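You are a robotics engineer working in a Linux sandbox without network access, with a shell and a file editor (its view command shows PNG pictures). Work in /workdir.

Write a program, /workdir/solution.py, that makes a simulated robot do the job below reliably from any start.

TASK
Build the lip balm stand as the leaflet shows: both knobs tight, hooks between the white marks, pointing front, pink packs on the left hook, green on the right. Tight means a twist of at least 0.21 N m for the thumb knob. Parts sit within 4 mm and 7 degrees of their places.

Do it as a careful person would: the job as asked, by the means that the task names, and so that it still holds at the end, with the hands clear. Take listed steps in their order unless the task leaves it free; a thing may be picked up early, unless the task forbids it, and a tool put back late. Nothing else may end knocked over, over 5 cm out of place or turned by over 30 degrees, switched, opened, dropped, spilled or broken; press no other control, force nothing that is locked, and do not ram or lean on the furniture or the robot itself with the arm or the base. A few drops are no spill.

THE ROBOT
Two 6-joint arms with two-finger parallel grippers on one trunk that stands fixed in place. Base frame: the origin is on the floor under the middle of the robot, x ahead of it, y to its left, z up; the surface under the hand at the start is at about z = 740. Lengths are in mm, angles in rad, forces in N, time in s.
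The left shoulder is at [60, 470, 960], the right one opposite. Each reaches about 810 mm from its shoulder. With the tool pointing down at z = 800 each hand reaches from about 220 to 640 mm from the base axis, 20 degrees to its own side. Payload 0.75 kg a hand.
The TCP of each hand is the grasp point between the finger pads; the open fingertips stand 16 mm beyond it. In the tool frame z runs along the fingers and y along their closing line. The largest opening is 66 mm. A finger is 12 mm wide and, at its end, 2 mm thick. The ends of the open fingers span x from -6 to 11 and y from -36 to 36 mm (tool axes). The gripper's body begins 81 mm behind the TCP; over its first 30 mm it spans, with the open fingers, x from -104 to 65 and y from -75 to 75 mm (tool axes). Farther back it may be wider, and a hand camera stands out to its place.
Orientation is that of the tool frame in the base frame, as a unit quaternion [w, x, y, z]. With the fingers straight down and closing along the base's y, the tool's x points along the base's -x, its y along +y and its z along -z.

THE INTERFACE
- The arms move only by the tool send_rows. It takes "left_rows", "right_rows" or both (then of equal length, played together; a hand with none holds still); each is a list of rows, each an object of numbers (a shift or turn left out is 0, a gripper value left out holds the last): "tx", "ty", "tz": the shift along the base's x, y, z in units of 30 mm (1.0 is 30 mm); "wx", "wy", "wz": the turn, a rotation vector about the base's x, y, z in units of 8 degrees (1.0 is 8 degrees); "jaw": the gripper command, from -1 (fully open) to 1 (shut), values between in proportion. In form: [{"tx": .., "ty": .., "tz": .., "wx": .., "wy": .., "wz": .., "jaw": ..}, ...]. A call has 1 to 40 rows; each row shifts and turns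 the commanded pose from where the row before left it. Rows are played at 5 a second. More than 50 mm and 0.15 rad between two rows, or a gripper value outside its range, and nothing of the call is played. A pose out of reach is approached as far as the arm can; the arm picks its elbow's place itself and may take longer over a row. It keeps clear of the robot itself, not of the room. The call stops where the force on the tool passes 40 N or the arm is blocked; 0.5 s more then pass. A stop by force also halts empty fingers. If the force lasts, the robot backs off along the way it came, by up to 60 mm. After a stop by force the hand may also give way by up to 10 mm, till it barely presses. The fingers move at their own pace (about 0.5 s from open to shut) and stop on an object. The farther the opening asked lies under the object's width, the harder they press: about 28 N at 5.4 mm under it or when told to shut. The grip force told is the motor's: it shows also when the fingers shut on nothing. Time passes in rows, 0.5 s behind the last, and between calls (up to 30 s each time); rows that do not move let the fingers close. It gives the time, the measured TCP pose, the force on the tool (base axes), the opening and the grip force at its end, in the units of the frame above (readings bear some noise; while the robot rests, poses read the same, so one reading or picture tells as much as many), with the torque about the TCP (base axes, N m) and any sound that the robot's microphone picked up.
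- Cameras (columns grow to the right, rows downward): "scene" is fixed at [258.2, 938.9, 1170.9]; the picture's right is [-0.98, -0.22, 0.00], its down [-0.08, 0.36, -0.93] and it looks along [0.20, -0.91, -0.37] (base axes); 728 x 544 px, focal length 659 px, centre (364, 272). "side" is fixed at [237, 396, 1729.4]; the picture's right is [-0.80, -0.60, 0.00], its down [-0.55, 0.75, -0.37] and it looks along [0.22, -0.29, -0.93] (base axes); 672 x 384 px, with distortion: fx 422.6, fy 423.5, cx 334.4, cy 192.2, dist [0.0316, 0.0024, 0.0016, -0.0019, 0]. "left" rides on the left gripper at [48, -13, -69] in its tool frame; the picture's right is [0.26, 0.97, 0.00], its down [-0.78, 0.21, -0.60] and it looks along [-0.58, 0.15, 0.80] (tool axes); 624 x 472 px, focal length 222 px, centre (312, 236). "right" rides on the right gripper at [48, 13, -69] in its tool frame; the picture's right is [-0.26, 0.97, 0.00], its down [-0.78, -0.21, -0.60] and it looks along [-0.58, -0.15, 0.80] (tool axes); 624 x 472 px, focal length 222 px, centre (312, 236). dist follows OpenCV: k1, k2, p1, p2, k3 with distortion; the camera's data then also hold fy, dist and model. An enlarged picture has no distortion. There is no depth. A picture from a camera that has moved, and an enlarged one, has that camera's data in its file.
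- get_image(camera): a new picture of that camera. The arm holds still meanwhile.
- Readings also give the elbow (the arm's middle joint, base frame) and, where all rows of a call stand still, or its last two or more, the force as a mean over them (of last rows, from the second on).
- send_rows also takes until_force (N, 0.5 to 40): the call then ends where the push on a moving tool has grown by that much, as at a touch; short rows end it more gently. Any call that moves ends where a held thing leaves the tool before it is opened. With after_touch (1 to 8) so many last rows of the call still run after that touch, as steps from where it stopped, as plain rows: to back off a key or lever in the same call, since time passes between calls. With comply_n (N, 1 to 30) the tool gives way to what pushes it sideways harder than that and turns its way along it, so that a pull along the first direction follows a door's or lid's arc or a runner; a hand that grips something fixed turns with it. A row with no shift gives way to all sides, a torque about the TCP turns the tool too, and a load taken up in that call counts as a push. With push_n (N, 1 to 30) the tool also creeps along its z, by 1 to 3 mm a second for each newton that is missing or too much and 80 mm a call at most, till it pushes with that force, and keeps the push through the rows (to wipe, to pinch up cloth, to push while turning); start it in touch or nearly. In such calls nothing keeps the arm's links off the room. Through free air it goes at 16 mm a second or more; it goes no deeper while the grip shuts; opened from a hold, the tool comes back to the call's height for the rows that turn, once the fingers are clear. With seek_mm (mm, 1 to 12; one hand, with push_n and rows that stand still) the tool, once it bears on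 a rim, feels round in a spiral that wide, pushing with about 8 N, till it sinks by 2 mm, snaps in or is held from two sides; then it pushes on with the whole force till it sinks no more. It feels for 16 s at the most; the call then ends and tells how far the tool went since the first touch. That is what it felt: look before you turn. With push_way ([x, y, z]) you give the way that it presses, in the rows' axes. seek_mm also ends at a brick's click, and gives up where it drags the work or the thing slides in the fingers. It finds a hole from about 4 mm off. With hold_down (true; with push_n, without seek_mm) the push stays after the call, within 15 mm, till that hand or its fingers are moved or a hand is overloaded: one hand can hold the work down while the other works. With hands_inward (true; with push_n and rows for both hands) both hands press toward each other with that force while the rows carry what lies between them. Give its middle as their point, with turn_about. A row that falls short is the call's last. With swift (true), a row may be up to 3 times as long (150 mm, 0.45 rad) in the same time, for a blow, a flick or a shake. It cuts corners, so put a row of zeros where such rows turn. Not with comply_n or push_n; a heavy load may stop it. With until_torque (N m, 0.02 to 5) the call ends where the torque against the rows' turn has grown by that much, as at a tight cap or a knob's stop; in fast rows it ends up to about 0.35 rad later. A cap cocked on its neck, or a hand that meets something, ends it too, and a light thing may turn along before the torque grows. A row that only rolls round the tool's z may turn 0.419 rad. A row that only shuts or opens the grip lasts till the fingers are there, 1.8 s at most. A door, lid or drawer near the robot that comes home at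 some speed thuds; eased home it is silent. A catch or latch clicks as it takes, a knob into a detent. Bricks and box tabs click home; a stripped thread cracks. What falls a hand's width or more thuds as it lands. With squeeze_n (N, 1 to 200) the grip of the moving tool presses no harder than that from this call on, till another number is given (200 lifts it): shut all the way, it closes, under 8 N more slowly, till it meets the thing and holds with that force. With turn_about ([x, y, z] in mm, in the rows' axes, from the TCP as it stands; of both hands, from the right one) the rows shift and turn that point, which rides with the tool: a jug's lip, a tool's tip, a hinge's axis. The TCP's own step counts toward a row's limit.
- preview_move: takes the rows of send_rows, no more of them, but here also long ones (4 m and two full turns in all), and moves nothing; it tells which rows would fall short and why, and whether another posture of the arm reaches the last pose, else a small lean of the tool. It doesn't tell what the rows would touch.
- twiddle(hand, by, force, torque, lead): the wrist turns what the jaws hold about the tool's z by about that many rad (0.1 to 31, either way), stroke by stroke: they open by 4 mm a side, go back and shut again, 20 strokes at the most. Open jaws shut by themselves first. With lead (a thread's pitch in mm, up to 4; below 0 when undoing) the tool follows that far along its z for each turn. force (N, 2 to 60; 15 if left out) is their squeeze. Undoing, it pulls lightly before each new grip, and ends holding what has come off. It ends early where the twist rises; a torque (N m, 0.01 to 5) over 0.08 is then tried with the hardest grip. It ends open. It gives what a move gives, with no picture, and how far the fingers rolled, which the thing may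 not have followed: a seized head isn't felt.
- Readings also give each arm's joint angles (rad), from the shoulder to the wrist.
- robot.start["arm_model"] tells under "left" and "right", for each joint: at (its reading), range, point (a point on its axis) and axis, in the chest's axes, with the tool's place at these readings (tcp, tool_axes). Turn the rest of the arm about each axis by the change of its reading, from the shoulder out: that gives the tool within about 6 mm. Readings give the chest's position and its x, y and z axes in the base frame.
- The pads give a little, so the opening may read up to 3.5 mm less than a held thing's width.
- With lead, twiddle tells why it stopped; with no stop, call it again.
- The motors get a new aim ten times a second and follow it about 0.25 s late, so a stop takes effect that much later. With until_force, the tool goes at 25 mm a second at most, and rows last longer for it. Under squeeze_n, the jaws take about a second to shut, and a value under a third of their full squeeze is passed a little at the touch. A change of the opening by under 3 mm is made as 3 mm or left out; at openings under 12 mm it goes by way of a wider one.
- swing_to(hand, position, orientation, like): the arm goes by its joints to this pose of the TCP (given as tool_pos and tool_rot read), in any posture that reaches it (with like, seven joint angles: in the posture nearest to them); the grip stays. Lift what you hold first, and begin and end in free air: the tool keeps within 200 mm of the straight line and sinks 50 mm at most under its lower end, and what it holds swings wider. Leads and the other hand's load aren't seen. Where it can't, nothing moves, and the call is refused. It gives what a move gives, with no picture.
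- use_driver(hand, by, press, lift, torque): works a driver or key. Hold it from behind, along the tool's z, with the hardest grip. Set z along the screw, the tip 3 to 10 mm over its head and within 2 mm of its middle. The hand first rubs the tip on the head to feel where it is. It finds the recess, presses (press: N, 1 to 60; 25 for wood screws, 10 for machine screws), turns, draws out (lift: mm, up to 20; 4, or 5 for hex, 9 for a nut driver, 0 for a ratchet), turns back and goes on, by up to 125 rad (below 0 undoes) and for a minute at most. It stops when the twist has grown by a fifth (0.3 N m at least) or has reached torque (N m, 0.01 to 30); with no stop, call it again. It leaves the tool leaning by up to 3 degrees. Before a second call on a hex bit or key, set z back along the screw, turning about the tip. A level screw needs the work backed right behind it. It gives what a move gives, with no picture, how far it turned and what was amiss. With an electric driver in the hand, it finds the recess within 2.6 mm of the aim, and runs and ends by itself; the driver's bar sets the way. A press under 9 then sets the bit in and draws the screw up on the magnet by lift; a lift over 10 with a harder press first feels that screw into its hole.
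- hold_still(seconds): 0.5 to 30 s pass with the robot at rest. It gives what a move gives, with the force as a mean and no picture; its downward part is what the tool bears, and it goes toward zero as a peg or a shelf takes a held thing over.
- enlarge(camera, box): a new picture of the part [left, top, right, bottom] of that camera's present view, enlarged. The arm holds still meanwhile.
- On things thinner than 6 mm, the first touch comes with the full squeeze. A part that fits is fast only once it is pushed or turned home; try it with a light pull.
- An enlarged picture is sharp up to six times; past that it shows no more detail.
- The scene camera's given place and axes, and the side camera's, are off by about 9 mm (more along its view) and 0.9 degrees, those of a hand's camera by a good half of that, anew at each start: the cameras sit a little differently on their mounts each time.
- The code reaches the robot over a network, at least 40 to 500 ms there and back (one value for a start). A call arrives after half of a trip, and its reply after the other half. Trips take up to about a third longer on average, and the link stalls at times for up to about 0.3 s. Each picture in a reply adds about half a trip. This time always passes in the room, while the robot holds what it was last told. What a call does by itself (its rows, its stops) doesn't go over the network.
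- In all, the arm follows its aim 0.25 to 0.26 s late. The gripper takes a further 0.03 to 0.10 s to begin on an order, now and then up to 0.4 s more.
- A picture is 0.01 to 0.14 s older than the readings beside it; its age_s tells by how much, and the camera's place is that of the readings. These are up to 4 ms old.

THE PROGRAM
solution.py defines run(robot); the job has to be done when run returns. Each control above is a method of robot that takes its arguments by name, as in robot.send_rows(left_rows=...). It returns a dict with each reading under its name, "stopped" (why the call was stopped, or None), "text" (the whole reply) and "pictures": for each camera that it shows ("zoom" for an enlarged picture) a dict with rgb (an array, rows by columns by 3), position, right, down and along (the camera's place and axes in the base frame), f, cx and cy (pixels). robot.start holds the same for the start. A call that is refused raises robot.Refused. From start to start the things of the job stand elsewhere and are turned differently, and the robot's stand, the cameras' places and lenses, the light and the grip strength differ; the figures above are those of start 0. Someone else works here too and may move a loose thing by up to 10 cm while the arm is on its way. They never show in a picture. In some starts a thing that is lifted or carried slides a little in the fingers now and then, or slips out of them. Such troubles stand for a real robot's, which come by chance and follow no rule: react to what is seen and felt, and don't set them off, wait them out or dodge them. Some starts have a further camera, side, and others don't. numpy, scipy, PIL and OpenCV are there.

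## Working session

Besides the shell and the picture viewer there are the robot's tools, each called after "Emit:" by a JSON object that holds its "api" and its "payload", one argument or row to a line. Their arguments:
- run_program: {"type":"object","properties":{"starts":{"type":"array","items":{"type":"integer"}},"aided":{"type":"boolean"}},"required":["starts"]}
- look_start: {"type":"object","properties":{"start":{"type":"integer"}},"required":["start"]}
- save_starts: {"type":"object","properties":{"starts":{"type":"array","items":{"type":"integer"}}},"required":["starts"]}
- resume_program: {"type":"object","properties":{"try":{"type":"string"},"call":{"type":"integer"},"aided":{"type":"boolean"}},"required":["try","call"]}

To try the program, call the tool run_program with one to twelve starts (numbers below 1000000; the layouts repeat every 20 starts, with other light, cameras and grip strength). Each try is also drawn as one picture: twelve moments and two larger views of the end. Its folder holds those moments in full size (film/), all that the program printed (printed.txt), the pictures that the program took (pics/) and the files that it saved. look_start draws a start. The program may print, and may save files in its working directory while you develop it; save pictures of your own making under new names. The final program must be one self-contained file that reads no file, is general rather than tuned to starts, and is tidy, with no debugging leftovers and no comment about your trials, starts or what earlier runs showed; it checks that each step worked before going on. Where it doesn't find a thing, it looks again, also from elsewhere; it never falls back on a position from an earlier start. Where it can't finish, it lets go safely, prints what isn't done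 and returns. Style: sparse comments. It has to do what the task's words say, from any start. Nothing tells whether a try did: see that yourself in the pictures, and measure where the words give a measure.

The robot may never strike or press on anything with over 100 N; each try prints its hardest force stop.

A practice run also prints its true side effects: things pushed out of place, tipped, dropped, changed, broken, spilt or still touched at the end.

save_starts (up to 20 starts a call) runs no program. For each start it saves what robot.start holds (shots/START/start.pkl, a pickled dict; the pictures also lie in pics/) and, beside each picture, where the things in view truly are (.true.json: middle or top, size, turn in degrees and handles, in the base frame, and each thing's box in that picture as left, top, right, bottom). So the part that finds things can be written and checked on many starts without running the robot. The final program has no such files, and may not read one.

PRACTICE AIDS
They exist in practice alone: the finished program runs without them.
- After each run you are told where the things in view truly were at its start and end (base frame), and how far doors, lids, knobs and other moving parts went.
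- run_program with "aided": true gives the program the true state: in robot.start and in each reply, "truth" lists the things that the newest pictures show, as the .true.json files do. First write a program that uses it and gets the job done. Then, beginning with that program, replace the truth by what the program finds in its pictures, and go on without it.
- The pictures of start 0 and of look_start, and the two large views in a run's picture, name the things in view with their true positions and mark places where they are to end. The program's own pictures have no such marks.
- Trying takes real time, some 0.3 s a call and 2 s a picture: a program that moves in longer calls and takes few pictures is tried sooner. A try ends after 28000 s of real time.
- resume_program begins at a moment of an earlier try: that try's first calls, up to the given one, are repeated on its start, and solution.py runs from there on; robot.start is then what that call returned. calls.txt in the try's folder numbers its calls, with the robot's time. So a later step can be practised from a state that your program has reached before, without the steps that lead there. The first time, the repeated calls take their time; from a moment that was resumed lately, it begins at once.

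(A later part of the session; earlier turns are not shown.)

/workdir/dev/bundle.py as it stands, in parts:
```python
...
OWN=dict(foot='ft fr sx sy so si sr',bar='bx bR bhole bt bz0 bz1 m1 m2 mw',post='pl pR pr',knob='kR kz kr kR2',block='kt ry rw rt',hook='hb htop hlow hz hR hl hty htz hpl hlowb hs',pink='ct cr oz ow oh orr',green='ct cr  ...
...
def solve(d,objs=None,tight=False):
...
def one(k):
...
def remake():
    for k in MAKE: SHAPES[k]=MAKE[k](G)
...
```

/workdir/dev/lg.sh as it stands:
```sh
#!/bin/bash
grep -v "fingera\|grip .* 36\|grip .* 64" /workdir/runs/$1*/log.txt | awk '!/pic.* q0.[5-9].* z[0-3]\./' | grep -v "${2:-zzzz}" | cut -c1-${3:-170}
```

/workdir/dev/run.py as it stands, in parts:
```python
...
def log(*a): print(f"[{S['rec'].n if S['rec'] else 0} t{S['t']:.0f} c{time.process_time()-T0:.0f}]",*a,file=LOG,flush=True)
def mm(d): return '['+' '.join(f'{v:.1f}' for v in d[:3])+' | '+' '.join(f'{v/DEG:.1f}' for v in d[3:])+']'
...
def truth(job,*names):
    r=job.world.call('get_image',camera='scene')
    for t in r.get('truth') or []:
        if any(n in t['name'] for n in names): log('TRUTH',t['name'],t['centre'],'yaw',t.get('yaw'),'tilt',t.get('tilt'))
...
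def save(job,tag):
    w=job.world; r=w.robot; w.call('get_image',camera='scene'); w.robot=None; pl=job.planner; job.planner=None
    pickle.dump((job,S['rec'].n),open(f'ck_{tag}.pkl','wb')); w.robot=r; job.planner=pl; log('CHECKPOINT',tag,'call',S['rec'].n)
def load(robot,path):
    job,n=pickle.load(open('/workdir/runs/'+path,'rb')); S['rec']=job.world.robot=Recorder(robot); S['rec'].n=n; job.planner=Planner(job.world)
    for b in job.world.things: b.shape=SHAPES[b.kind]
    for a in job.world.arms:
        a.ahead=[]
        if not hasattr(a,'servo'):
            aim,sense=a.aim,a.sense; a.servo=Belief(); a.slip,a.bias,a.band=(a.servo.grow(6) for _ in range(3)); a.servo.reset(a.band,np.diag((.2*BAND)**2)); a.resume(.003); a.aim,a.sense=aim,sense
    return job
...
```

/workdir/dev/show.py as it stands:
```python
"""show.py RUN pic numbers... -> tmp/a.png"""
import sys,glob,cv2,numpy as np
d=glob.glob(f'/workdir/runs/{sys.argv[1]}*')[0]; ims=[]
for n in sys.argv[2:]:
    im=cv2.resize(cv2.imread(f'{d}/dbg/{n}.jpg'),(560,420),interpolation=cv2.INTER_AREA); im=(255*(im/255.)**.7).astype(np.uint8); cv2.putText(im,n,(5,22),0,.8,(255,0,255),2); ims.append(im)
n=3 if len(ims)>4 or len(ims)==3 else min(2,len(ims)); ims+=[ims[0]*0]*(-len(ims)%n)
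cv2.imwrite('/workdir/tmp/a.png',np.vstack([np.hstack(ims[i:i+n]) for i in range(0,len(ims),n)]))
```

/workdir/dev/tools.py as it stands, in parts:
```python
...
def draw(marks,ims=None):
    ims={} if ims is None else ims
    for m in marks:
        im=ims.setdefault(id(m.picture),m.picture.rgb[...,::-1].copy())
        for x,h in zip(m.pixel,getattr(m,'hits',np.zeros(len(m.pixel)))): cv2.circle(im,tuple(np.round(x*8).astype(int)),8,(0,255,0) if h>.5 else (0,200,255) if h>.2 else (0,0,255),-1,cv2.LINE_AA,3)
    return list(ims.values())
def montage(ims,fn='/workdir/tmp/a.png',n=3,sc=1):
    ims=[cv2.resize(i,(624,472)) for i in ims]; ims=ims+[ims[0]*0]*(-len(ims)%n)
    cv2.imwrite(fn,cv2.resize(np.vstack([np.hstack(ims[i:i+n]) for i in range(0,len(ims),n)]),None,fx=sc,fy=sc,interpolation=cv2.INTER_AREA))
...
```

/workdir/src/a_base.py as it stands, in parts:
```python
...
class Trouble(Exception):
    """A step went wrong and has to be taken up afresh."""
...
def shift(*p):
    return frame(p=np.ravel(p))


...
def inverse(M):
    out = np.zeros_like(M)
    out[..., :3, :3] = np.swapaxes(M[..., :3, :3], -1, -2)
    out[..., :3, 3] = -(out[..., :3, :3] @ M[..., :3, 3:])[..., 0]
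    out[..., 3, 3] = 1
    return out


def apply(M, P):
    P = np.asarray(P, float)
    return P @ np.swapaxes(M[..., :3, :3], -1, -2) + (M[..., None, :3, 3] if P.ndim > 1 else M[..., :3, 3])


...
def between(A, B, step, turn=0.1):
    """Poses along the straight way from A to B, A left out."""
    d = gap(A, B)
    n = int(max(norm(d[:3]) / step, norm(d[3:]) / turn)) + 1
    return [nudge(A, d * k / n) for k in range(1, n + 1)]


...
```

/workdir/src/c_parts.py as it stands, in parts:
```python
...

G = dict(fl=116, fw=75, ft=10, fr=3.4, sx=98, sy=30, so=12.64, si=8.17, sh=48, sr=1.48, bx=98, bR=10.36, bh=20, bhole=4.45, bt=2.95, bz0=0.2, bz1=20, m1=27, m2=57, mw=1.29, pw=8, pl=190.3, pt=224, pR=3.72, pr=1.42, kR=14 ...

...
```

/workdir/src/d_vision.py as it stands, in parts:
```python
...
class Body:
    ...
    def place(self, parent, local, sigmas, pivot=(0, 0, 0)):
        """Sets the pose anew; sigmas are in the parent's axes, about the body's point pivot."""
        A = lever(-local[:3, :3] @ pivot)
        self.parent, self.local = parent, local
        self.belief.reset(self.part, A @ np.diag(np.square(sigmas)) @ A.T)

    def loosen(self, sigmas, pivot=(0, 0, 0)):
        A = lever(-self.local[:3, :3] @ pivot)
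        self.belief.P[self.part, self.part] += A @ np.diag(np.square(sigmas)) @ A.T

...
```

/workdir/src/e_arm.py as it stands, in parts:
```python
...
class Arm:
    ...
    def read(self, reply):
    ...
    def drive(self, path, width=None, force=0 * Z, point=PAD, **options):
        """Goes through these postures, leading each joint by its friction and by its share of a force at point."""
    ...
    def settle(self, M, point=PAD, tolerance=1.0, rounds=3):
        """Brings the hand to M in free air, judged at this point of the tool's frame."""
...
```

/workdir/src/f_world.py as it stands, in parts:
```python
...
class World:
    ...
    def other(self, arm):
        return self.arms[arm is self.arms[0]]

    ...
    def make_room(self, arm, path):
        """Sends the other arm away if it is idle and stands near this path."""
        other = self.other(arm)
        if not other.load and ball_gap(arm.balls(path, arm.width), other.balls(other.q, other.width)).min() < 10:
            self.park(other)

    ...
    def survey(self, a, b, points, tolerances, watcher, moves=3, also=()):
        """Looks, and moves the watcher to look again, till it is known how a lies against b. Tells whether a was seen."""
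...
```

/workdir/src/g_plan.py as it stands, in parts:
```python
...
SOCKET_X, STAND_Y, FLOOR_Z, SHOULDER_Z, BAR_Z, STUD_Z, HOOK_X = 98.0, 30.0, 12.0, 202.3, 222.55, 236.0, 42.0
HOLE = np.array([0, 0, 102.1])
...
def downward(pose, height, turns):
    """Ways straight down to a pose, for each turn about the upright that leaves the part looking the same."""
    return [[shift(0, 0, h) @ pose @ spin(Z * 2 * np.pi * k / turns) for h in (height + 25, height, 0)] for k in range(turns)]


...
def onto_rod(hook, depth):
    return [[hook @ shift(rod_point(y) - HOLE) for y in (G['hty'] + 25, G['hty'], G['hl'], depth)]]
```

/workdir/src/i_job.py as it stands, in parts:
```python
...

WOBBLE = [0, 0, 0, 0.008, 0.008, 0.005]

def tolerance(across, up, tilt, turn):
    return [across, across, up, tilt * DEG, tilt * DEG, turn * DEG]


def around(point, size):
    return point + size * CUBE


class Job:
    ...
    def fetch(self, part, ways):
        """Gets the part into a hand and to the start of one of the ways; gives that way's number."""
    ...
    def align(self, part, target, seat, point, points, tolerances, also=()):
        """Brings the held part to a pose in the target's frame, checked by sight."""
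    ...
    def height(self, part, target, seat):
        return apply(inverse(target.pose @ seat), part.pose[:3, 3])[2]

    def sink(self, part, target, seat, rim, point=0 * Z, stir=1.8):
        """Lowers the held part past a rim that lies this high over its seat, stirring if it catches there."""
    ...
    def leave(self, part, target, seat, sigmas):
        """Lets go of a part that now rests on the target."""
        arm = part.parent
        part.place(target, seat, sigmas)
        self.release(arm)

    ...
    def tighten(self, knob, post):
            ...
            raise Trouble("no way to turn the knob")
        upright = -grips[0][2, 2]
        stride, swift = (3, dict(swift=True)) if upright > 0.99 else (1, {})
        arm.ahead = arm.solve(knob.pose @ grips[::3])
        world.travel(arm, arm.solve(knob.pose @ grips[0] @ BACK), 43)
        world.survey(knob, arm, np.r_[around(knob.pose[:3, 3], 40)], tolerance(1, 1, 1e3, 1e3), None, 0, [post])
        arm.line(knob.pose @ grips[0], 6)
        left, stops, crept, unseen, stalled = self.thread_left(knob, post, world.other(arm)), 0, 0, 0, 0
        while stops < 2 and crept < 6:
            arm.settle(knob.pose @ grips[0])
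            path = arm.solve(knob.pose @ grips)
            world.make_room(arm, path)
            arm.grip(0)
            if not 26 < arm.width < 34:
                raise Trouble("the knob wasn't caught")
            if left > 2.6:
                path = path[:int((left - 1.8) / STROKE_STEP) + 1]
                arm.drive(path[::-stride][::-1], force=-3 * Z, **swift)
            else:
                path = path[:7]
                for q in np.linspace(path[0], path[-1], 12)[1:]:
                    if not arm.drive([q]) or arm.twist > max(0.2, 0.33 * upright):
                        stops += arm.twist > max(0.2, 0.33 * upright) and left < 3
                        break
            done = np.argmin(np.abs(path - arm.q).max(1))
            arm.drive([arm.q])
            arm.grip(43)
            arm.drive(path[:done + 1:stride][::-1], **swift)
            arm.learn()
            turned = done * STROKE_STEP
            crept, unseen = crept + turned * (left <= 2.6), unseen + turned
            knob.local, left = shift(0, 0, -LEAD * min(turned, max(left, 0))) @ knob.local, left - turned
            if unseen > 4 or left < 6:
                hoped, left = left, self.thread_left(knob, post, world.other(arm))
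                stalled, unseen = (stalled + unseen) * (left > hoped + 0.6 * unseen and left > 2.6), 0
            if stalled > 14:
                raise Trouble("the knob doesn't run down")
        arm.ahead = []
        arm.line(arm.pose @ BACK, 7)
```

```bash
cd /workdir; dev/lg.sh 021_start13 "settle\|survey\|grip .* 43\|pic" 120 | awk '!/grip .* 0 ->/' | head -90
```

```text
[114 t0 c0] plan knob 2.3 left at[ 0.  3. 11.] z[ 0.  -0.5 -0.9] y[1. 0. 0.]
[116 t168 c1]  travel left [395. 344. 797.] err [0.3 0.8 -3.6 | -0.1 -0.1 0.0]
[129 t189 c2]  travel left [ 504.   43. 1033.] err [-0.4 0.4 0.6 | 0.2 0.2 -0.1]
[137 t197 c3]   at [0.1 -1.0 2.5 | -0.4 0.0 0.2] [3.2, -3.1, 6.2]
[137 t197 c3]   at [0.1 -1.0 2.5 | -0.4 0.0 0.2] [3.2, -3.1, 6.2]
[138 t198 c3]  sink True [0.4 -0.9 1.3 | -0.2 -0.1 0.1]
[139 t200 c3]  grip left 41.1 -> 41.0
[141 t202 c3] TRUTH thumb knob [510.0, 40.0, 980.0] yaw 50.0 tilt 0
[141 t202 c3] TRUTH thumb knob [322.0, 397.0, 750.0] yaw -138.0 tilt 0
[141 t202 c3] stroke ('left', 14, array([ 0.29, -0.41, -0.87]))
[142 t205 c3]  travel left [ 484.   38. 1039.] err [1.2 0.4 5.8 | -0.6 -0.2 0.1]
[145 t208 c4]  left 35.5 twist [np.float64(-0.02), np.float64(0.03)]
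[169 t249 c4]  left 31.7 twist [np.float64(-0.02), np.float64(-0.01)]
[190 t289 c5]  left 26.8 twist [np.float64(0.04), np.float64(-0.03)]
[196 t298 c5]    twist 0.16 w31.0
[204 t313 c5]    twist 0.14 w30.6
[215 t332 c5]  left 20.7 twist [np.float64(-0.03), np.float64(0.0)]
[238 t373 c6]  left 16.2 twist [np.float64(-0.05), np.float64(-0.01)]
[257 t411 c6]  left 10.4 twist [np.float64(-0.01), np.float64(-0.01)]
[279 t452 c7]  left 3.6 twist [np.float64(-0.0), np.float64(-0.04)]
[288 t466 c7]  left 3.4 twist [np.float64(-0.0), np.float64(0.01)]
[297 t480 c8]  left 2.5 twist [np.float64(0.0), np.float64(-0.01)]
[316 t498 c8]  left 0.9 twist [np.float64(0.0), np.float64(0.03)]
[335 t516 c8]  left 0.1 twist [np.float64(0.05), np.float64(-0.02)]
[354 t535 c9]  left -0.3 twist [np.float64(0.01), np.float64(-0.0)]
[368 t548 c9]    twist 0.13 w30.8
[373 t553 c9]  left -0.8 twist [np.float64(0.03), np.float64(0.01)]
[378 t558 c9]    twist 0.25 w30.2
[379 t559 c9]    twist 0.46 w30.2
[383 t562 c10]  left -1.0 twist [np.float64(0.01), np.float64(-0.03)]
[388 t568 c10]    twist 0.20 w30.2
[389 t569 c10]    twist 0.35 w30.1
[393 t572 c10]  left -0.9 twist [np.float64(-0.0), np.float64(0.01)]
[395 t575 c10] TRUTH thumb knob [510.0, 40.0, 972.0] yaw 36.0 tilt 0
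[395 t575 c10] TRUTH thumb knob [322.0, 397.0, 750.0] yaw -138.0 tilt 0
[395 t575 c10] plan knob 2.1 left at[ 3. -0. 11.] z[-0.5  0.  -0.9] y[-0. -1. -0.]
[396 t581 c10]  travel left [303. 377. 800.] err [2.1 -1.2 -1.1 | 0.4 -0.2 -0.0]
[411 t601 c11]  travel left [ 503.  236. 1028.] err [-0.8 0.3 -1.2 | -0.0 0.2 -0.3]
[419 t609 c12]   at [4.7 -0.5 6.3 | -0.2 -1.2 -0.1] [6.6, -3.8, 13.9]
[420 t613 c12]   at [1.1 1.4 6.1 | -0.3 -0.8 0.1] [-3.6, 1.1, 13.7]
[421 t617 c12]   at [0.9 0.7 -0.2 | 0.3 -0.1 -0.0] [-4.8, 2.7, 6.1]
[421 t617 c12]   at [0.9 0.7 -0.2 | 0.3 -0.1 -0.0] [-4.8, 2.7, 6.1]
[422 t618 c12]  sink True [2.1 0.7 -0.5 | 0.3 -0.5 -0.2]
[423 t619 c12]  grip left 40.7 -> 40.7
[425 t621 c12] TRUTH thumb knob [510.0, 40.0, 972.0] yaw 37.0 tilt 0
[425 t621 c12] TRUTH thumb knob [511.0, 236.0, 980.0] yaw 179.0 tilt 0
[425 t621 c12] stroke ('left', 43, array([ 0.,  0., -1.]))
[426 t628 c12]  travel left [ 510.  237. 1039.] err [1.3 0.2 0.6 | 0.0 -0.4 -0.2]
[429 t630 c12]  left 38.9 twist [np.float64(0.02), np.float64(0.02)]
[438 t644 c13]  left 33.6 twist [np.float64(0.03), np.float64(0.0)]
[447 t659 c13]  left 27.7 twist [np.float64(0.03), np.float64(-0.02)]
[453 t670 c13]  left 21.9 twist [np.float64(0.03), np.float64(0.03)]
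[462 t684 c14]  left 15.7 twist [np.float64(-0.0), np.float64(-0.0)]
[468 t696 c14]  left 9.9 twist [np.float64(-0.02), np.float64(0.01)]
[477 t710 c14]  left 4.4 twist [np.float64(0.0), np.float64(0.02)]
[485 t720 c15]  left 1.9 twist [np.float64(0.01), np.float64(-0.01)]
[497 t731 c15]    twist 0.16 w29.9
[498 t732 c15]    twist 0.17 w29.9
[502 t735 c15]  left 1.1 twist [np.float64(-0.0), np.float64(0.02)]
[507 t741 c15]    twist 0.13 w30.8
[508 t742 c15]    twist 0.19 w30.8
[509 t742 c15]    twist 0.27 w30.8
[510 t743 c15]    twist 0.22 w30.8
[511 t744 c15]    twist 0.23 w30.8
[512 t745 c15]    twist 0.25 w30.6
[513 t746 c15]    twist 0.29 w30.6
[514 t746 c15]    twist 0.25 w30.4
[516 t748 c15]    twist 0.30 w29.9
[517 t749 c15]    twist 0.32 w29.9
[521 t753 c15]  left 0.9 twist [np.float64(0.03), np.float64(0.01)]
[526 t758 c15]    twist 0.24 w30.4
[527 t759 c15]    twist 0.15 w29.9
[528 t760 c15]    twist 0.40 w29.9
[532 t763 c16]  left 1.2 twist [np.float64(0.01), np.float64(-0.01)]
[537 t768 c16]    twist 0.24 w30.4
[538 t769 c16]    twist 0.16 w30.1
[539 t770 c16]    twist 0.26 w29.9
[540 t771 c16]    twist 0.42 w29.9
[544 t774 c16]  left 1.3 twist [np.float64(0.01), np.float64(0.01)]
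[546 t776 c16] TRUTH thumb knob [513.0, 39.0, 973.0] yaw 37.0 tilt 1
[546 t776 c16] TRUTH thumb knob [514.0, 237.0, 973.0] yaw 150.0 tilt 1
[547 t776 c16] CHECKPOINT knobs call 547
[548 t780 c16]  travel right [ 490. -232.  841.] err [-2.7 -1.2 -1.1 | 0.0 -0.3 0.2]
[551 t783 c16]  travel right [ 481. -198.  878.] err [0.8 0.5 -2.2 | 0.5 -0.0 -0.6]
[554 t786 c17]  travel right [ 563. -197.  842.] err [1.4 0.2 3.0 | -0.1 -0.5 -0.1]
[557 t795 c17]  travel right [ 497. -137.  882.] err [1.8 0.6 0.3 | -0.5 -0.1 0.0]
[560 t798 c17]  travel right [ 481. -198.  853.] err [-0.4 -1.7 -3.2 | -0.4 0.1 -0.1]
[563 t798 c17] CHECKPOINT hookviews call 563
```

```bash
cd /workdir
grep "shot\|hook q" runs/021_start13/log.txt | cut -c1-120; N=$(grep "shot" runs/021_start13/log.txt | awk '{print $NF}'); python3 dev/show.py 021_start13 $N $(( $(echo $N | cut -d' ' -f1) - 1 ))
```

```text
[549 t780 c16]   pic40 right x3.7 hook q0.67 n256 z2.9 d[-0.9 1.0 0.9 | -0.1 -0.2 -0.3]
[550 t780 c16] shot right pic 41
[552 t783 c16]   pic42 right x3.1 hook q0.63 n235 z2.1 d[0.2 -0.4 0.2 | -0.0 0.2 -0.0]
[553 t783 c17] shot right pic 43
[555 t786 c17]   pic44 right x3.7 hook q0.63 n237 z2.6 d[-0.1 0.5 -0.4 | -0.4 0.1 -0.0]
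[556 t786 c17] shot right pic 45
[558 t795 c17]   pic46 right x2.6 hook q0.66 n264 z2.1 d[-0.3 0.3 -0.2 | -0.1 0.0 0.0]
[559 t795 c17] shot right pic 47
[561 t798 c17]   pic48 right x2.6 hook q0.70 n228 z2.4 d[0.2 0.1 -0.2 | -0.0 0.0 -0.2]
[562 t798 c17] shot right pic 49
```

View /workdir/tmp/a.png

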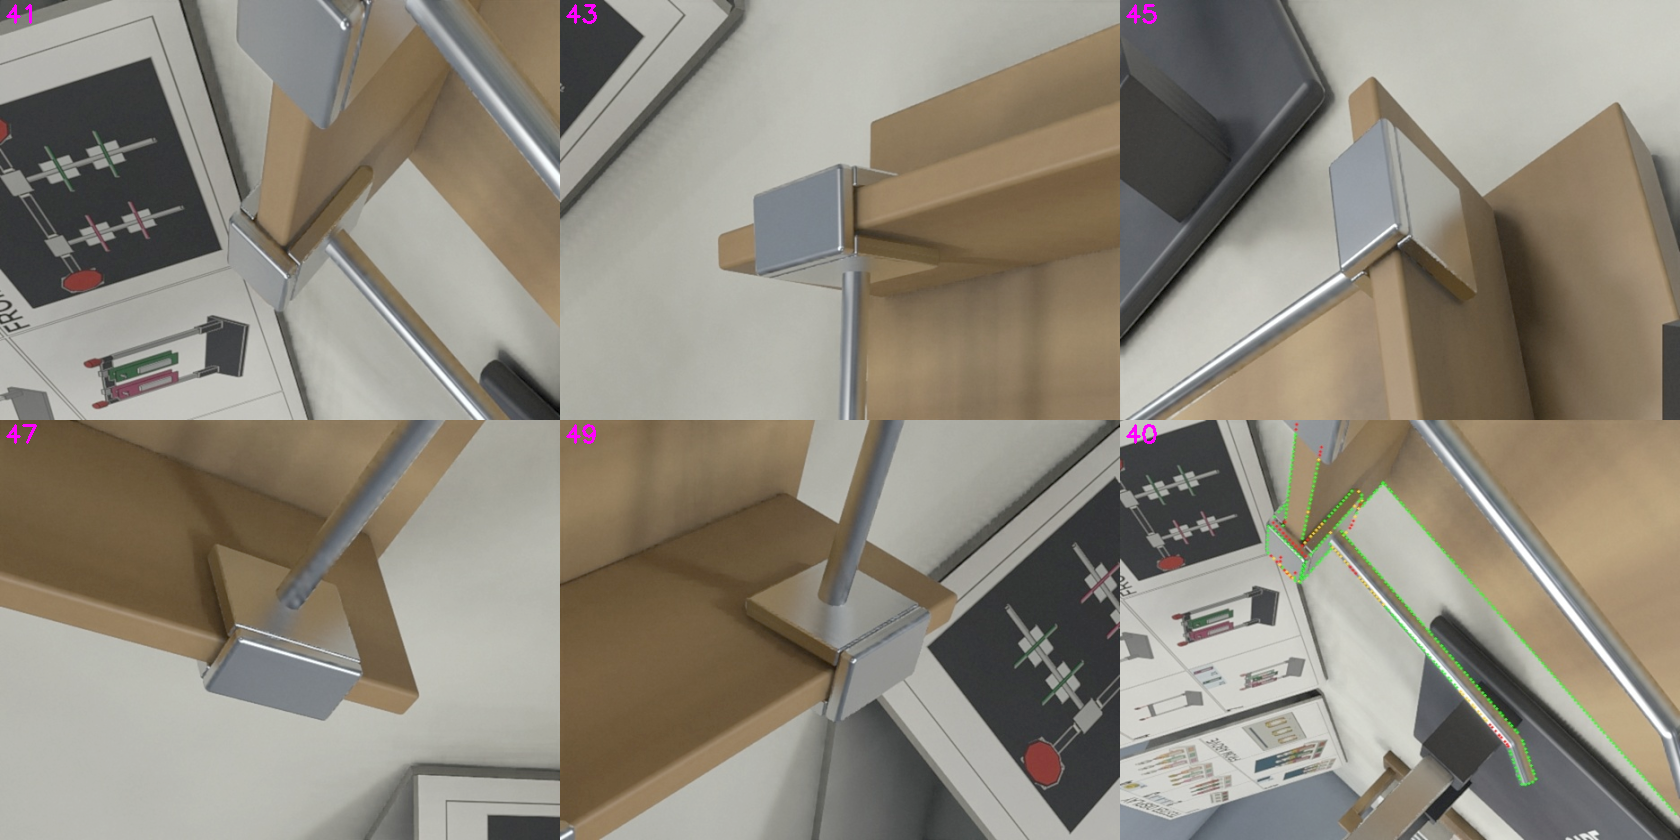

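```bash
cd /workdir; cat dev/bundle.py | cut -c1-220; ls runs/021_start13/pics | tail -12
```

```text
"""geometry by bundle adjustment. usage: bundle.py iterations [show indices]"""
from tools import *
import json,c_parts
from multiprocessing import Pool
GF='/workdir/dev/G.json'
if os.path.exists(GF): G.update(json.load(open(GF)))
OWN=dict(foot='ft fr sx sy so si sr',bar='bx bR bhole bt bz0 bz1 m1 m2 mw',post='pl pR pr',knob='kR kz kr kR2',block='kt ry rw rt',hook='hb htop hlow hz hR hl hty htz hpl hlowb hs',pink='ct cr oz ow oh orr',green='ct cr 
NAMES=sorted({k for v in OWN.values() for k in v.split()})
def data():
    D=[]
    st,pics=pickle.load(open('/workdir/runs/008_start18/pics.pkl','rb'))
    for p in pics:
        if D and D[-1]['hand']==p['cam'] and np.abs(p['position']-D[-1]['pics'][0]['position']).max()<1.5: D[-1]['pics'].append(p)
        else: D.append(dict(st=st,hand=p['cam'],pics=[p],objs=things(st['truth']),run=18))
    for i in (3,0,11):
        st,log=pickle.load(open(f'/workdir/runs/013_start{i}/log.pkl','rb')); tr={}
        for t in st['truth']+[t for l in log for t in l['truth'] or []]: tr.setdefault((t['name'],round(t['centre'][0]/9),round(t['centre'][1]/9)),t)
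        for l in log:
            if np.abs(l['cmd']-l['q'])[:3].max()<.25: D.append(dict(st=st,hand=l['hand'],pics=[l['pic']],objs=things(list(tr.values())),q=l['q'],sense=l['sense'],run=i))
    return D
def solve(d,objs=None,tight=False):
    B=Belief(); cam=Body(B); C0=campose(d['pics'][0]); cam.place(None,C0,[8,8,8,.045,.045,.045]); a=Arm.__new__(Arm)
    st=d['st']; c=Chain(st,d['hand']); Xm=inverse(c.pose(np.array(st[d['hand']+'_joint angles'])[Chain.JOINTS]))@campose(st['pictures'][d['hand']])
    bodies=[]
    for n,M in objs or d['objs']:
        b=Body(B,n); b.place(None,M,[.05,.05,.02,1e-4,1e-4,2e-4] if tight and n in('foot','block') else [2,2,1.5,.04,.04,.04] if n in('pink','green') else [3,3,2,.04,.04,.04] if n=='hook' else [.6,.6,.03,1e-4,1e-4,.007])
    def cover(body,x):
        M=cam.state(x)[0]@inverse(Xm); out=[]
        for s,n in((-1,'fingera'),(1,'fingerb')): out+=[p-[0,0,0,2.5] for p in carried(SHAPES[n].solids,M@shift(0,s*33,0))]
        for b in bodies:
            if b is not body: out+=carried(b.shape.solids,b.state(x)[0])
        return out
    P=[Picture(p,cam) for p in d['pics']]
    m=Match(B,[(P[0],b) for b in bodies if b.kind in('foot','block','bar','knob','pink','green')],cover).run()
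    if m.quality<.4: return None,None
    x0,P0=B.x.copy(),B.P.copy(); m.accept(); pairs=[]
    for p in P:
        for b in bodies:
            m=Match(B,[(p,b)],cover).run(2)
            if m.quality>.33 and m.count>15: m.accept(); pairs.append((p,b))
    if not pairs: return None,None
    x=B.x.copy(); B.x,B.P=x0,P0; m=Match(B,pairs,cover); z=np.linalg.lstsq(m.basis,x-x0,rcond=None)[0]
    vars(m).update(m.settle(z,2.5,2)); m.accept(); return m,cam
def one(k):
    m,cam=solve(D[k]); n=len(NAMES)
    if m is None: return np.zeros((n,n)),np.zeros(n),0
    Jg=[]
    for mk in m.marks:
        view=inverse(cam.pose)@mk.body.pose; eye=inverse(view)[:3,3]; J=np.zeros((len(mk.edge),n))
        def at(s):
            a,b=s.lines(eye)[:2]; return (mk.picture.pixel(apply(view,a[mk.edge]+(b-a)[mk.edge]*mk.share[:,None]))*mk.normal).sum(1)
        x0=at(mk.body.shape)
        for name in OWN[mk.body.kind].split(): J[:,NAMES.index(name)]=np.clip((at(VAR[mk.body.kind,name])-x0)/.02,-40,40)
        Jg.append(J)
    Jg=np.concatenate(Jg); Jz,w,r=(np.concatenate([getattr(k,a) for k in m.marks]) for a in('across','trust','miss'))
    Hgz=(Jg.T*w)@Jz
    return (Jg.T*w)@Jg-Hgz@np.linalg.solve(m.information,Hgz.T),Jg.T@(w*r),m.quality
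def remake():
    for k in MAKE: SHAPES[k]=MAKE[k](G)
if __name__=='__main__':
    D=data(); remake()
    for it in range(int(sys.argv[1])):
        VAR={(k,n):MAKE[k]({**G,n:G[n]+.02}) for k in OWN for n in OWN[k].split()}
        with Pool(2) as p: R=p.map(one,[k for k in range(len(D)) if k<14 or k%2==it%2])
        H=sum(r[0] for r in R)+np.eye(len(NAMES))*.5; d=np.linalg.solve(H,sum(r[1] for r in R)); sg=np.sqrt(np.diag(np.linalg.inv(H)))
        for n,v in zip(NAMES,d): G[n]=round(G[n]+float(np.clip(1.3*v,-1.5,1.5)),3)
        for n in('fr','sr','pr','kr'): G[n]=max(G[n],.05)
        remake(); json.dump(G,open(GF,'w')); print(np.mean([r[2] for r in R]))
    if int(sys.argv[1]): print(' '.join(f'{n}={G[n]:.2f}({v:+.2f}±{s:.2f})' for n,v,s in zip(NAMES,d,sg)))
    ims=[]
    for k in map(int,sys.argv[2:]):
        m,cam=solve(D[k]); ims+=draw(m.marks) if m else [D[k]['pics'][0]['rgb'][...,::-1]]
    if ims: montage(ims[:12],n=3)
608_zoom.json
608_zoom.png
610_zoom.json
610_zoom.png
611_zoom.json
611_zoom.png
613_zoom.json
613_zoom.png
614_zoom.json
614_zoom.png
615_scene.json
615_scene.png
```

```bash
cd /workdir; export OMP_NUM_THREADS=1; cat > dev/refit.py <<'E'
"""refit.py RUN ck iterations 'kind:names;kind:names' 'G overrides' picture files (same place grouped)"""
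from tools import *
import bundle,json,glob
from bundle import solve,remake
run,ck,its,own,over=sys.argv[1:6]; G.update(eval(f'dict({over})')); remake()
job,_=pickle.load(open(f'/workdir/runs/{run}/{ck}','rb')); w=job.world
bundle.OWN={k:'' for k in MAKE}; bundle.OWN.update(dict(o.split(':') for o in own.split(';'))); bundle.NAMES=N=sorted({k for v in bundle.OWN.values() for k in v.split()})
st=pickle.load(open(f"/workdir/shots/{int(run.split('start')[1])%20}/start.pkl",'rb')); D=[]
for n in sys.argv[6:]:
    p=json.load(open(f'/workdir/runs/{run}/pics/{n}_zoom.json')); p={k:np.array(v) if isinstance(v,list) else v for k,v in p.items()}; p['rgb']=cv2.imread(f'/workdir/runs/{run}/pics/{n}_zoom.png')[...,::-1].copy()
    if D and np.abs(p['position']-D[-1]['pics'][0]['position']).max()<1.5: D[-1]['pics'].append(p)
    else: D.append(dict(st=st,hand='right',pics=[p],objs=[(b.kind,b.pose) for b in w.things]))
bundle.D=D
for it in range(int(its)):
    bundle.VAR={(k,n):MAKE[k]({**G,n:G[n]+.02}) for k in bundle.OWN for n in bundle.OWN[k].split()}
    R=[bundle.one(k) for k in range(len(D))]; H=sum(r[0] for r in R)+np.eye(len(N))*.5; d=np.linalg.solve(H,sum(r[1] for r in R)); sg=np.sqrt(np.diag(np.linalg.inv(H)))
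    for n,v in zip(N,d): G[n]=round(G[n]+float(np.clip(1.2*v,-1.5,1.5)),3)
    remake(); print([round(r[2],2) for r in R])
print(' '.join(f'{n}={G[n]:.2f}({v:+.2f}±{s:.2f})' for n,v,s in zip(N,d,sg)))
ims=[]
for x in D:
    m,cam=solve(x); ims+=draw(m.marks)[-1:] if m else []
montage(ims[:6],sc=.9)
E
ls runs/021_start13/pics | grep png | tail -12 | tr '\n' ' '; python3 dev/refit.py 021_start13 ck_hookviews.pkl 5 'hook:hw hf hb htop hlow hz hR hl hty htz hpl hlowb hs;block:rt rw rh' 'htop=3,hf=6.3,hb=6.3,hpl=3' $(ls runs/021_start13/pics | grep zoom.png | tail -10 | cut -d_ -f1)
```

```text
599_scene.png 601_zoom.png 602_zoom.png 604_zoom.png 605_zoom.png 607_zoom.png 608_zoom.png 610_zoom.png 611_zoom.png 613_zoom.png 614_zoom.png 615_scene.png [0.67, 0.64, 0.66, 0.73, 0.69]
[0.7, 0.66, 0.68, 0.74, 0.67]
[0.69, 0.67, 0.71, 0.75, 0.67]
[0.69, 0.68, 0.72, 0.75, 0.67]
[0.7, 0.68, 0.71, 0.75, 0.68]
hR=2.11(-0.01±0.02) hb=5.54(-0.04±0.65) hf=6.62(-0.01±0.63) hl=78.03(+0.07±0.68) hlow=18.93(-0.11±0.15) hlowb=13.04(-0.11±0.29) hpl=2.72(-0.03±0.05) hs=3.86(+0.28±0.25) htop=2.86(-0.04±0.06) hty=89.16(+0.09±0.66) htz=9.10(+0.32±0.27) hw=11.79(-0.04±0.08) hz=10.51(-0.18±0.11) rh=55.43(-0.03±0.23) rt=3.05(-0.00±0.05) rw=69.94(+0.03±0.34)
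```

View /workdir/tmp/a.png

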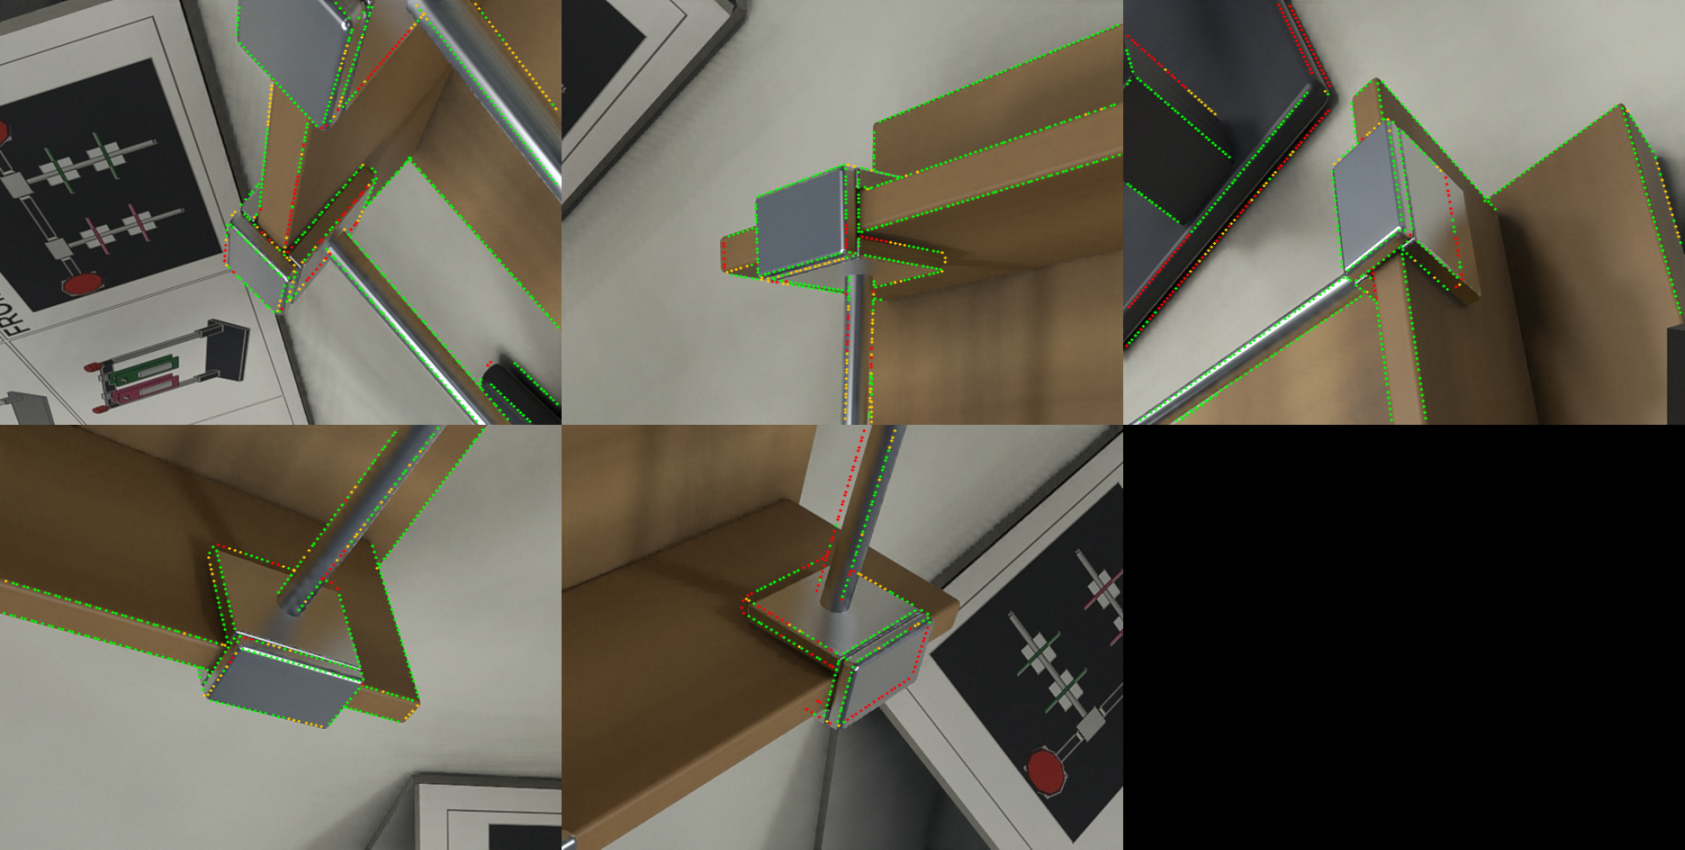

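```bash
cd /workdir; export OMP_NUM_THREADS=1; python3 dev/refit.py 021_start13 ck_hookviews.pkl 4 'hook:hw htop hlow hz hl hty htz hlowb hs;block:rt rh' 'htop=3,hf=6.3,hb=6.3,hpl=3,hR=2.3,hlowb=16,hlow=19.5,hz=10.8,hs=3.8,htz=9' $(ls runs/021_start13/pics | grep zoom.png | tail -10 | cut -d_ -f1) | tail -2; ls runs/003_start0/*.png
```

```text
[0.67, 0.71, 0.7, 0.78, 0.78]
hl=78.43(+0.03±0.38) hlow=18.94(-0.14±0.12) hlowb=15.68(-0.05±0.28) hs=4.50(+0.09±0.25) htop=2.82(-0.01±0.07) hty=89.56(+0.03±0.26) htz=9.91(+0.29±0.26) hw=11.94(-0.03±0.06) hz=10.20(-0.25±0.10) rh=55.68(+0.00±0.14) rt=3.07(+0.00±0.05)
runs/003_start0/film.png
runs/003_start0/leaf.png
runs/003_start0/leaf1.png
runs/003_start0/leaf2.png
runs/003_start0/leaf3.png
runs/003_start0/leaf4.png
runs/003_start0/leaf5.png
runs/003_start0/leaf6.png
runs/003_start0/leaf7.png
runs/003_start0/leaf8.png
runs/003_start0/r.png
runs/003_start0/r1.png
runs/003_start0/r2.png
runs/003_start0/r3.png
runs/003_start0/r4.png
runs/003_start0/r5.png
runs/003_start0/r6.png
runs/003_start0/r7.png
runs/003_start0/r8.png
```

View /workdir/runs/003_start0/leaf8.png

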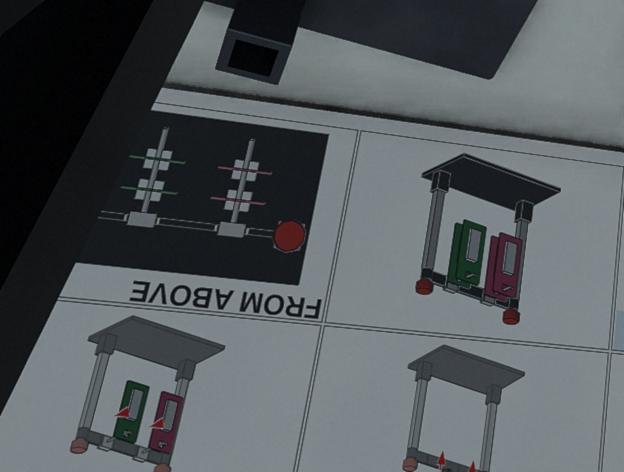

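```bash
cd /workdir; python3 - <<'E'
import cv2,numpy as np
a=cv2.imread('runs/021_start13/pics/602_zoom.png')[40:380,0:280]
cv2.imwrite('tmp/a.png',cv2.resize(a,None,fx=3,fy=3,interpolation=cv2.INTER_CUBIC))
E
```

```text
(no output)
```

View /workdir/tmp/a.png

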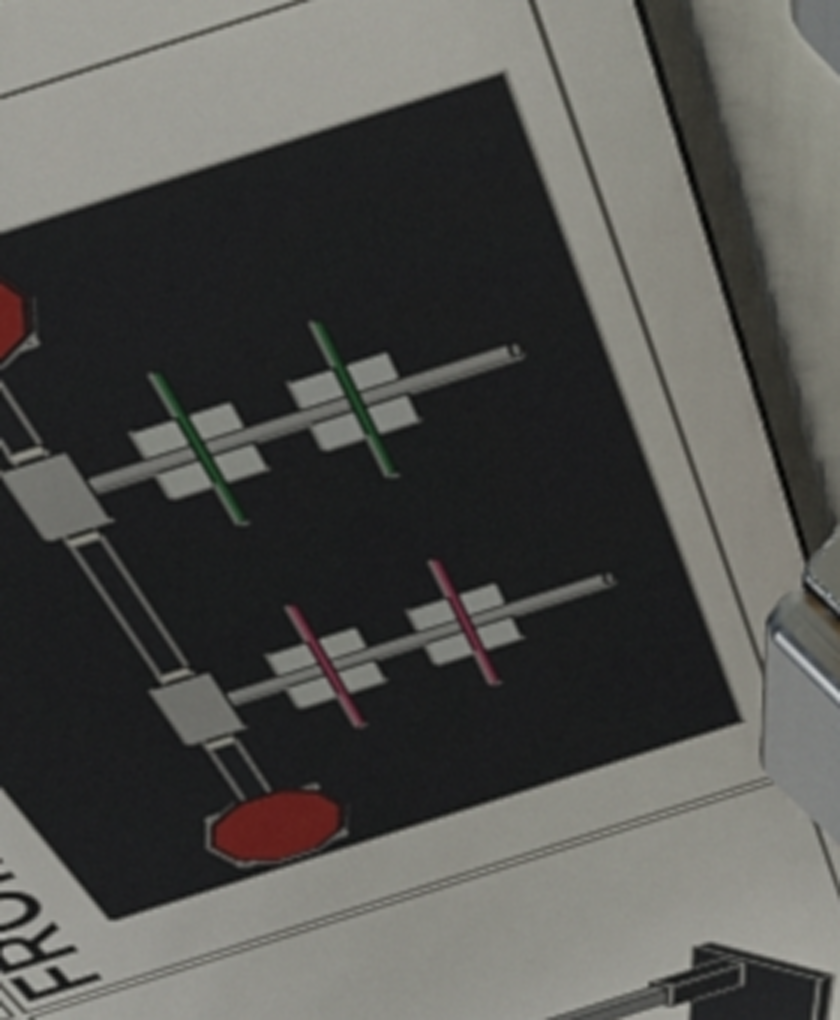

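```bash
cd /workdir; python3 - <<'E'
import cv2,numpy as np
P=np.array([(506,73),(743,719),(111,919),(276,826),(197,709),(56,497)],float); W=np.array([(116,-75),(-116,-75),(-116,75),(-98,30),(-42,30),(42,30)],float)
H,_=cv2.findHomography(P,W); f=lambda p:cv2.perspectiveTransform(np.array([p],float),H)[0]
print((f(P)-W).round(1).T); print((f([(199,448),(354,399),(325,667),(465,623),(522,350),(614,578),(0,234),(152,374),(246,523),(150,690),(212,673),(246,730),(186,745),(130,433),(232,403),(270,470)])-[0,30]).round(1))
E
ls start0/pics; sed -i "s/hw=12, hf=6, hb=5.88, htop=1.23, hlow=20.16, hz=11.66, hR=2.12, hl=78.12, hty=89.77, htz=7.36, hpl=2.91, hlowb=13.81, hs=2.23/hw=12, hf=6.3, hb=6.3, htop=2.9, hlow=19, hz=10.1, hR=2.3, hl=78.4, hty=89.7, htz=9.9, hpl=3, hlowb=15.8, hs=4.3/; s/rh=56,/rh=55.9,/" src/c_parts.py
```

```text
[[-0.1  0.1  0.1 -0.2 -0.2  0.2]
 [ 0.  -0.1 -0.2  0.3  0.2 -0.2]]
[[ 43.3 -28.2]
 [ 43.3 -58.1]
 [-41.6 -27.7]
 [-41.7 -58. ]
 [ 42.  -90.2]
 [-42.5 -90.1]
 [115.8 -17.5]
 [ 68.3 -27.6]
 [ 16.  -28.7]
 [-29.9   6.2]
 [-30.8  -6.7]
 [-55.8  -6.1]
 [-54.3   6.6]
 [ 53.9 -18.5]
 [ 53.2 -37.7]
 [ 30.  -37.8]]
000_left.json
000_left.png
000_right.json
000_right.png
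000_scene.json
000_scene.png
000_side.json
000_side.png
```

```bash
cd /workdir
python3 - <<'E'
p='src/i_job.py'; s=open(p).read()
s=s.replace("max(0.2, 0.33 * upright)","max(0.2, 0.36 * upright)").replace("left > 2.6","left > CREEP").replace("left <= 2.6","left <= CREEP").replace("(left - 1.8)","(left - CREEP + 0.8)").replace("and left < 3\n","\n").replace("crept < 6","crept < 6.5")
s=s.replace("WOBBLE = [","CREEP = 2.9\nWOBBLE = [")
s+='''
    def steady(self):
        """The stand's top has some play, so it may lie elsewhere after a touch."""
        for post in self.world.all("post"):
            post.loosen(WOBBLE)
        self.world.all("bar")[0].loosen([1.5, 1.5, 0.1, 0.008, 0.002, 0.008])

    def set_hook(self, hook, side):
        world, bar = self.world, self.world.all("bar")[0]
        seat = shift(side * HOOK_X, 0, 20)
        self.fetch(hook, downward(bar.pose @ seat, 23, 1))
        arm = hook.parent
        whole = np.r_[apply(hook.pose, hook.shape.corners), apply(bar.pose, bar.shape.corners)]
        if not world.survey(hook, bar, whole, tolerance(1.5, 1.5, 1, 0.6), world.other(arm)):
            raise Trouble("the hook isn't in the hand")
        for _ in range(4):
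            self.align(hook, bar, shift(0, -0.4, 23) @ seat, -17 * Z, around(apply(bar.pose @ seat, 8 * Z), 30), tolerance(0.5, 1, 1.5, 1))
            sunk = self.sink(hook, bar, seat, 16, stir=2.5)
            self.steady()
            if sunk:
                break
        else:
            raise Trouble("the hook doesn't go onto the bar")
        self.leave(hook, bar, seat, [1.5, 0.2, 1.5, 0.03, 0.01, 0.01])

    def hang_pack(self, pack, hook, depth):
        world, bar = self.world, hook.parent
        self.fetch(pack, onto_rod(hook.pose, depth))
        arm, (_, tip, knee, end) = pack.parent, onto_rod(np.eye(4), depth)[0]
        whole = np.r_[apply(pack.pose, pack.shape.corners), apply(hook.pose, hook.shape.corners)]
        if not world.survey(pack, hook, whole, tolerance(1.5, 1.5, 1.5, 2), world.other(arm), 3, [bar]):
            raise Trouble("the pack isn't in the hand")
        self.align(pack, hook, shift(0, -7, 0) @ tip, HOLE, around(apply(hook.pose @ tip, HOLE), 35), tolerance(0.7, 0.7, 2, 2))
        way = [shift(0, -7, 0) @ tip, tip, knee, end]
        path = [pose for a, b in zip(way, way[1:]) for pose in between(a, b, 3)]
        path = arm.solve(hook.pose @ np.array(path) @ inverse(pack.seat))
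        world.make_room(arm, path)
        arm.drive(path)
        pack.loosen(SLIP, apply(inverse(pack.seat), PAD))
        world.survey(pack, hook, apply(pack.pose, pack.shape.corners), tolerance(1, 1, 2, 2), world.other(arm), 1, [bar])
        self.height(pack, hook, end)
        end = shift(0, 0, -3.9) @ end
        arm.settle(hook.pose @ shift(0, 0, 1) @ end @ inverse(pack.seat), apply(pack.seat, HOLE))
        self.leave(pack, hook, end, [1.5, 2, 0.7, 0.05, 0.03, 0.06])
'''
open(p,'w').write(s)
E
cat > solution.py <<'E'
import sys; sys.path.insert(0,'/workdir/dev')
from run import *
@guarded
def run(robot):
    job=load(robot,'021_start13/ck_knobs.pkl'); w=job.world; foot=w.all('foot')[0]; bar=w.all('bar')[0]
    bar.place(foot,shift(0,STAND_Y,SHOULDER_Z),[2,2,.3,.01,.003,.01]); w.arms[0].ahead=[]
    for side,hook in zip((1,-1),w.all('hook')):
        job.set_hook(hook,side); truth(job,'hook'); w.survey(hook,bar,apply(hook.pose,hook.shape.corners),tolerance(.4,.4,1,1),w.arms[1]); log('HOOK',mm(gap(hook.local,hook.seat)))
    save(job,'hooks')
    for depth in (28,58):
        for colour,hook in zip(('green','pink'),w.all('hook')):
            pack=min((p for p in w.all(colour) if p.parent.kind=='block'),key=lambda p:p.seat[1,3])
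            job.hang_pack(pack,hook,depth); truth(job,'pack'); w.survey(pack,hook,apply(pack.pose,pack.shape.corners),tolerance(.7,.7,1,1),w.arms[1]); log('PACK',mm(gap(pack.local@shift(HOLE),pack.seat@shift(HOLE))))
E
```

```text
(no output)
```

Emit:
{"api": "resume_program", "payload": {
  "try": "021_start13",
  "call": 547,
  "aided": true
}}

```text
start 13: the program ran to its end; ended at 1006 s after 164 calls; force stops 0; side effects: wj balm green1 is still touched; picture: runs/022_start13/film.png
truly, at the start (base frame, mm): stand foot middle [481.0, 138.0, 764.0], turned -90.0 degrees; square post middle [525.0, 284.0, 748.0], turned -88.0 degrees; square post middle [522.0, 413.0, 748.0], turned -101.0 degrees; cross bar middle [329.0, 123.0, 750.0], turned 94.0 degrees; display hook middle [526.0, -94.0, 787.0], turned -104.0 degrees; lip balm pack middle [333.0, -46.0, 801.0], turned -104.0 degrees; lip balm pack middle [376.0, -143.0, 801.0], turned -104.0 degrees; display hook middle [505.0, -175.0, 787.0], turned -104.0 degrees; lip balm pack middle [313.0, -127.0, 801.0], turned -104.0 degrees; lip balm pack middle [396.0, -61.0, 801.0], turned -104.0 degrees; thumb knob middle [371.0, 328.0, 750.0], turned -58.0 degrees; thumb knob middle [322.0, 397.0, 750.0], turned -138.0 degrees; parts block middle [441.0, -116.0, 768.0], turned -104.0 degrees; lotion pump middle [398.0, 484.0, 815.0], turned 0.0 degrees; lotion pump middle [473.0, 484.0, 815.0], turned 0.0 degrees; lotion pump middle [548.0, 484.0, 815.0], turned 0.0 degrees
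truly, at the end (base frame, mm): stand foot middle [481.0, 138.0, 764.0], turned -90.0 degrees; square post middle [510.0, 39.0, 864.0], turned 180.0 degrees; square post middle [511.0, 236.0, 864.0], turned 179.0 degrees; cross bar middle [510.0, 138.0, 952.0], turned 90.0 degrees; display hook middle [466.0, 96.0, 953.0], turned -90.0 degrees; lip balm pack middle [483.0, 182.0, 904.0], turned -90.0 degrees; lip balm pack middle [374.0, -145.0, 801.0], turned -104.0 degrees; display hook middle [467.0, 182.0, 953.0], turned -90.0 degrees; lip balm pack middle [480.0, 96.0, 904.0], turned -89.0 degrees; lip balm pack middle [395.0, -63.0, 801.0], turned -104.0 degrees; thumb knob middle [510.0, 237.0, 973.0], turned 150.0 degrees; parts block middle [439.0, -118.0, 768.0], turned -104.0 degrees; teal t-shirt middle [475.0, -479.0, 763.0], its own corners (two of the hem, then the upper outer ends) [[398.0, -528.0, 742.0], [484.0, -559.0, 755.0], [557.0, -543.0, 751.0], [407.0, -396.0, 741.0]], the middle of its top edge [586.0, -473.0, 754.0], 24% lying open; stand leaflet middle [757.0, 184.0, 873.0], turned -91.0 degrees
e "/workdir/src/i_job.py", line 68, in fetch
    self.grasp(arm, part, grip)
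    ~~~~~~~~~~^^^^^^^^^^^^^^^^^
  File "/workdir/src/i_job.py", line 54, in grasp
    arm.line(shift(0, 0, 45) @ arm.pose, 6)
    ~~~~~~~~^^^^^^^^^^^^^^^^^^^^^^^^^^^^^^^
  File "/workdir/src/e_arm.py", line 199, in line
    raise Trouble("the straight way is out of reach")
a_base.Trouble: the straight way is out of reach
```

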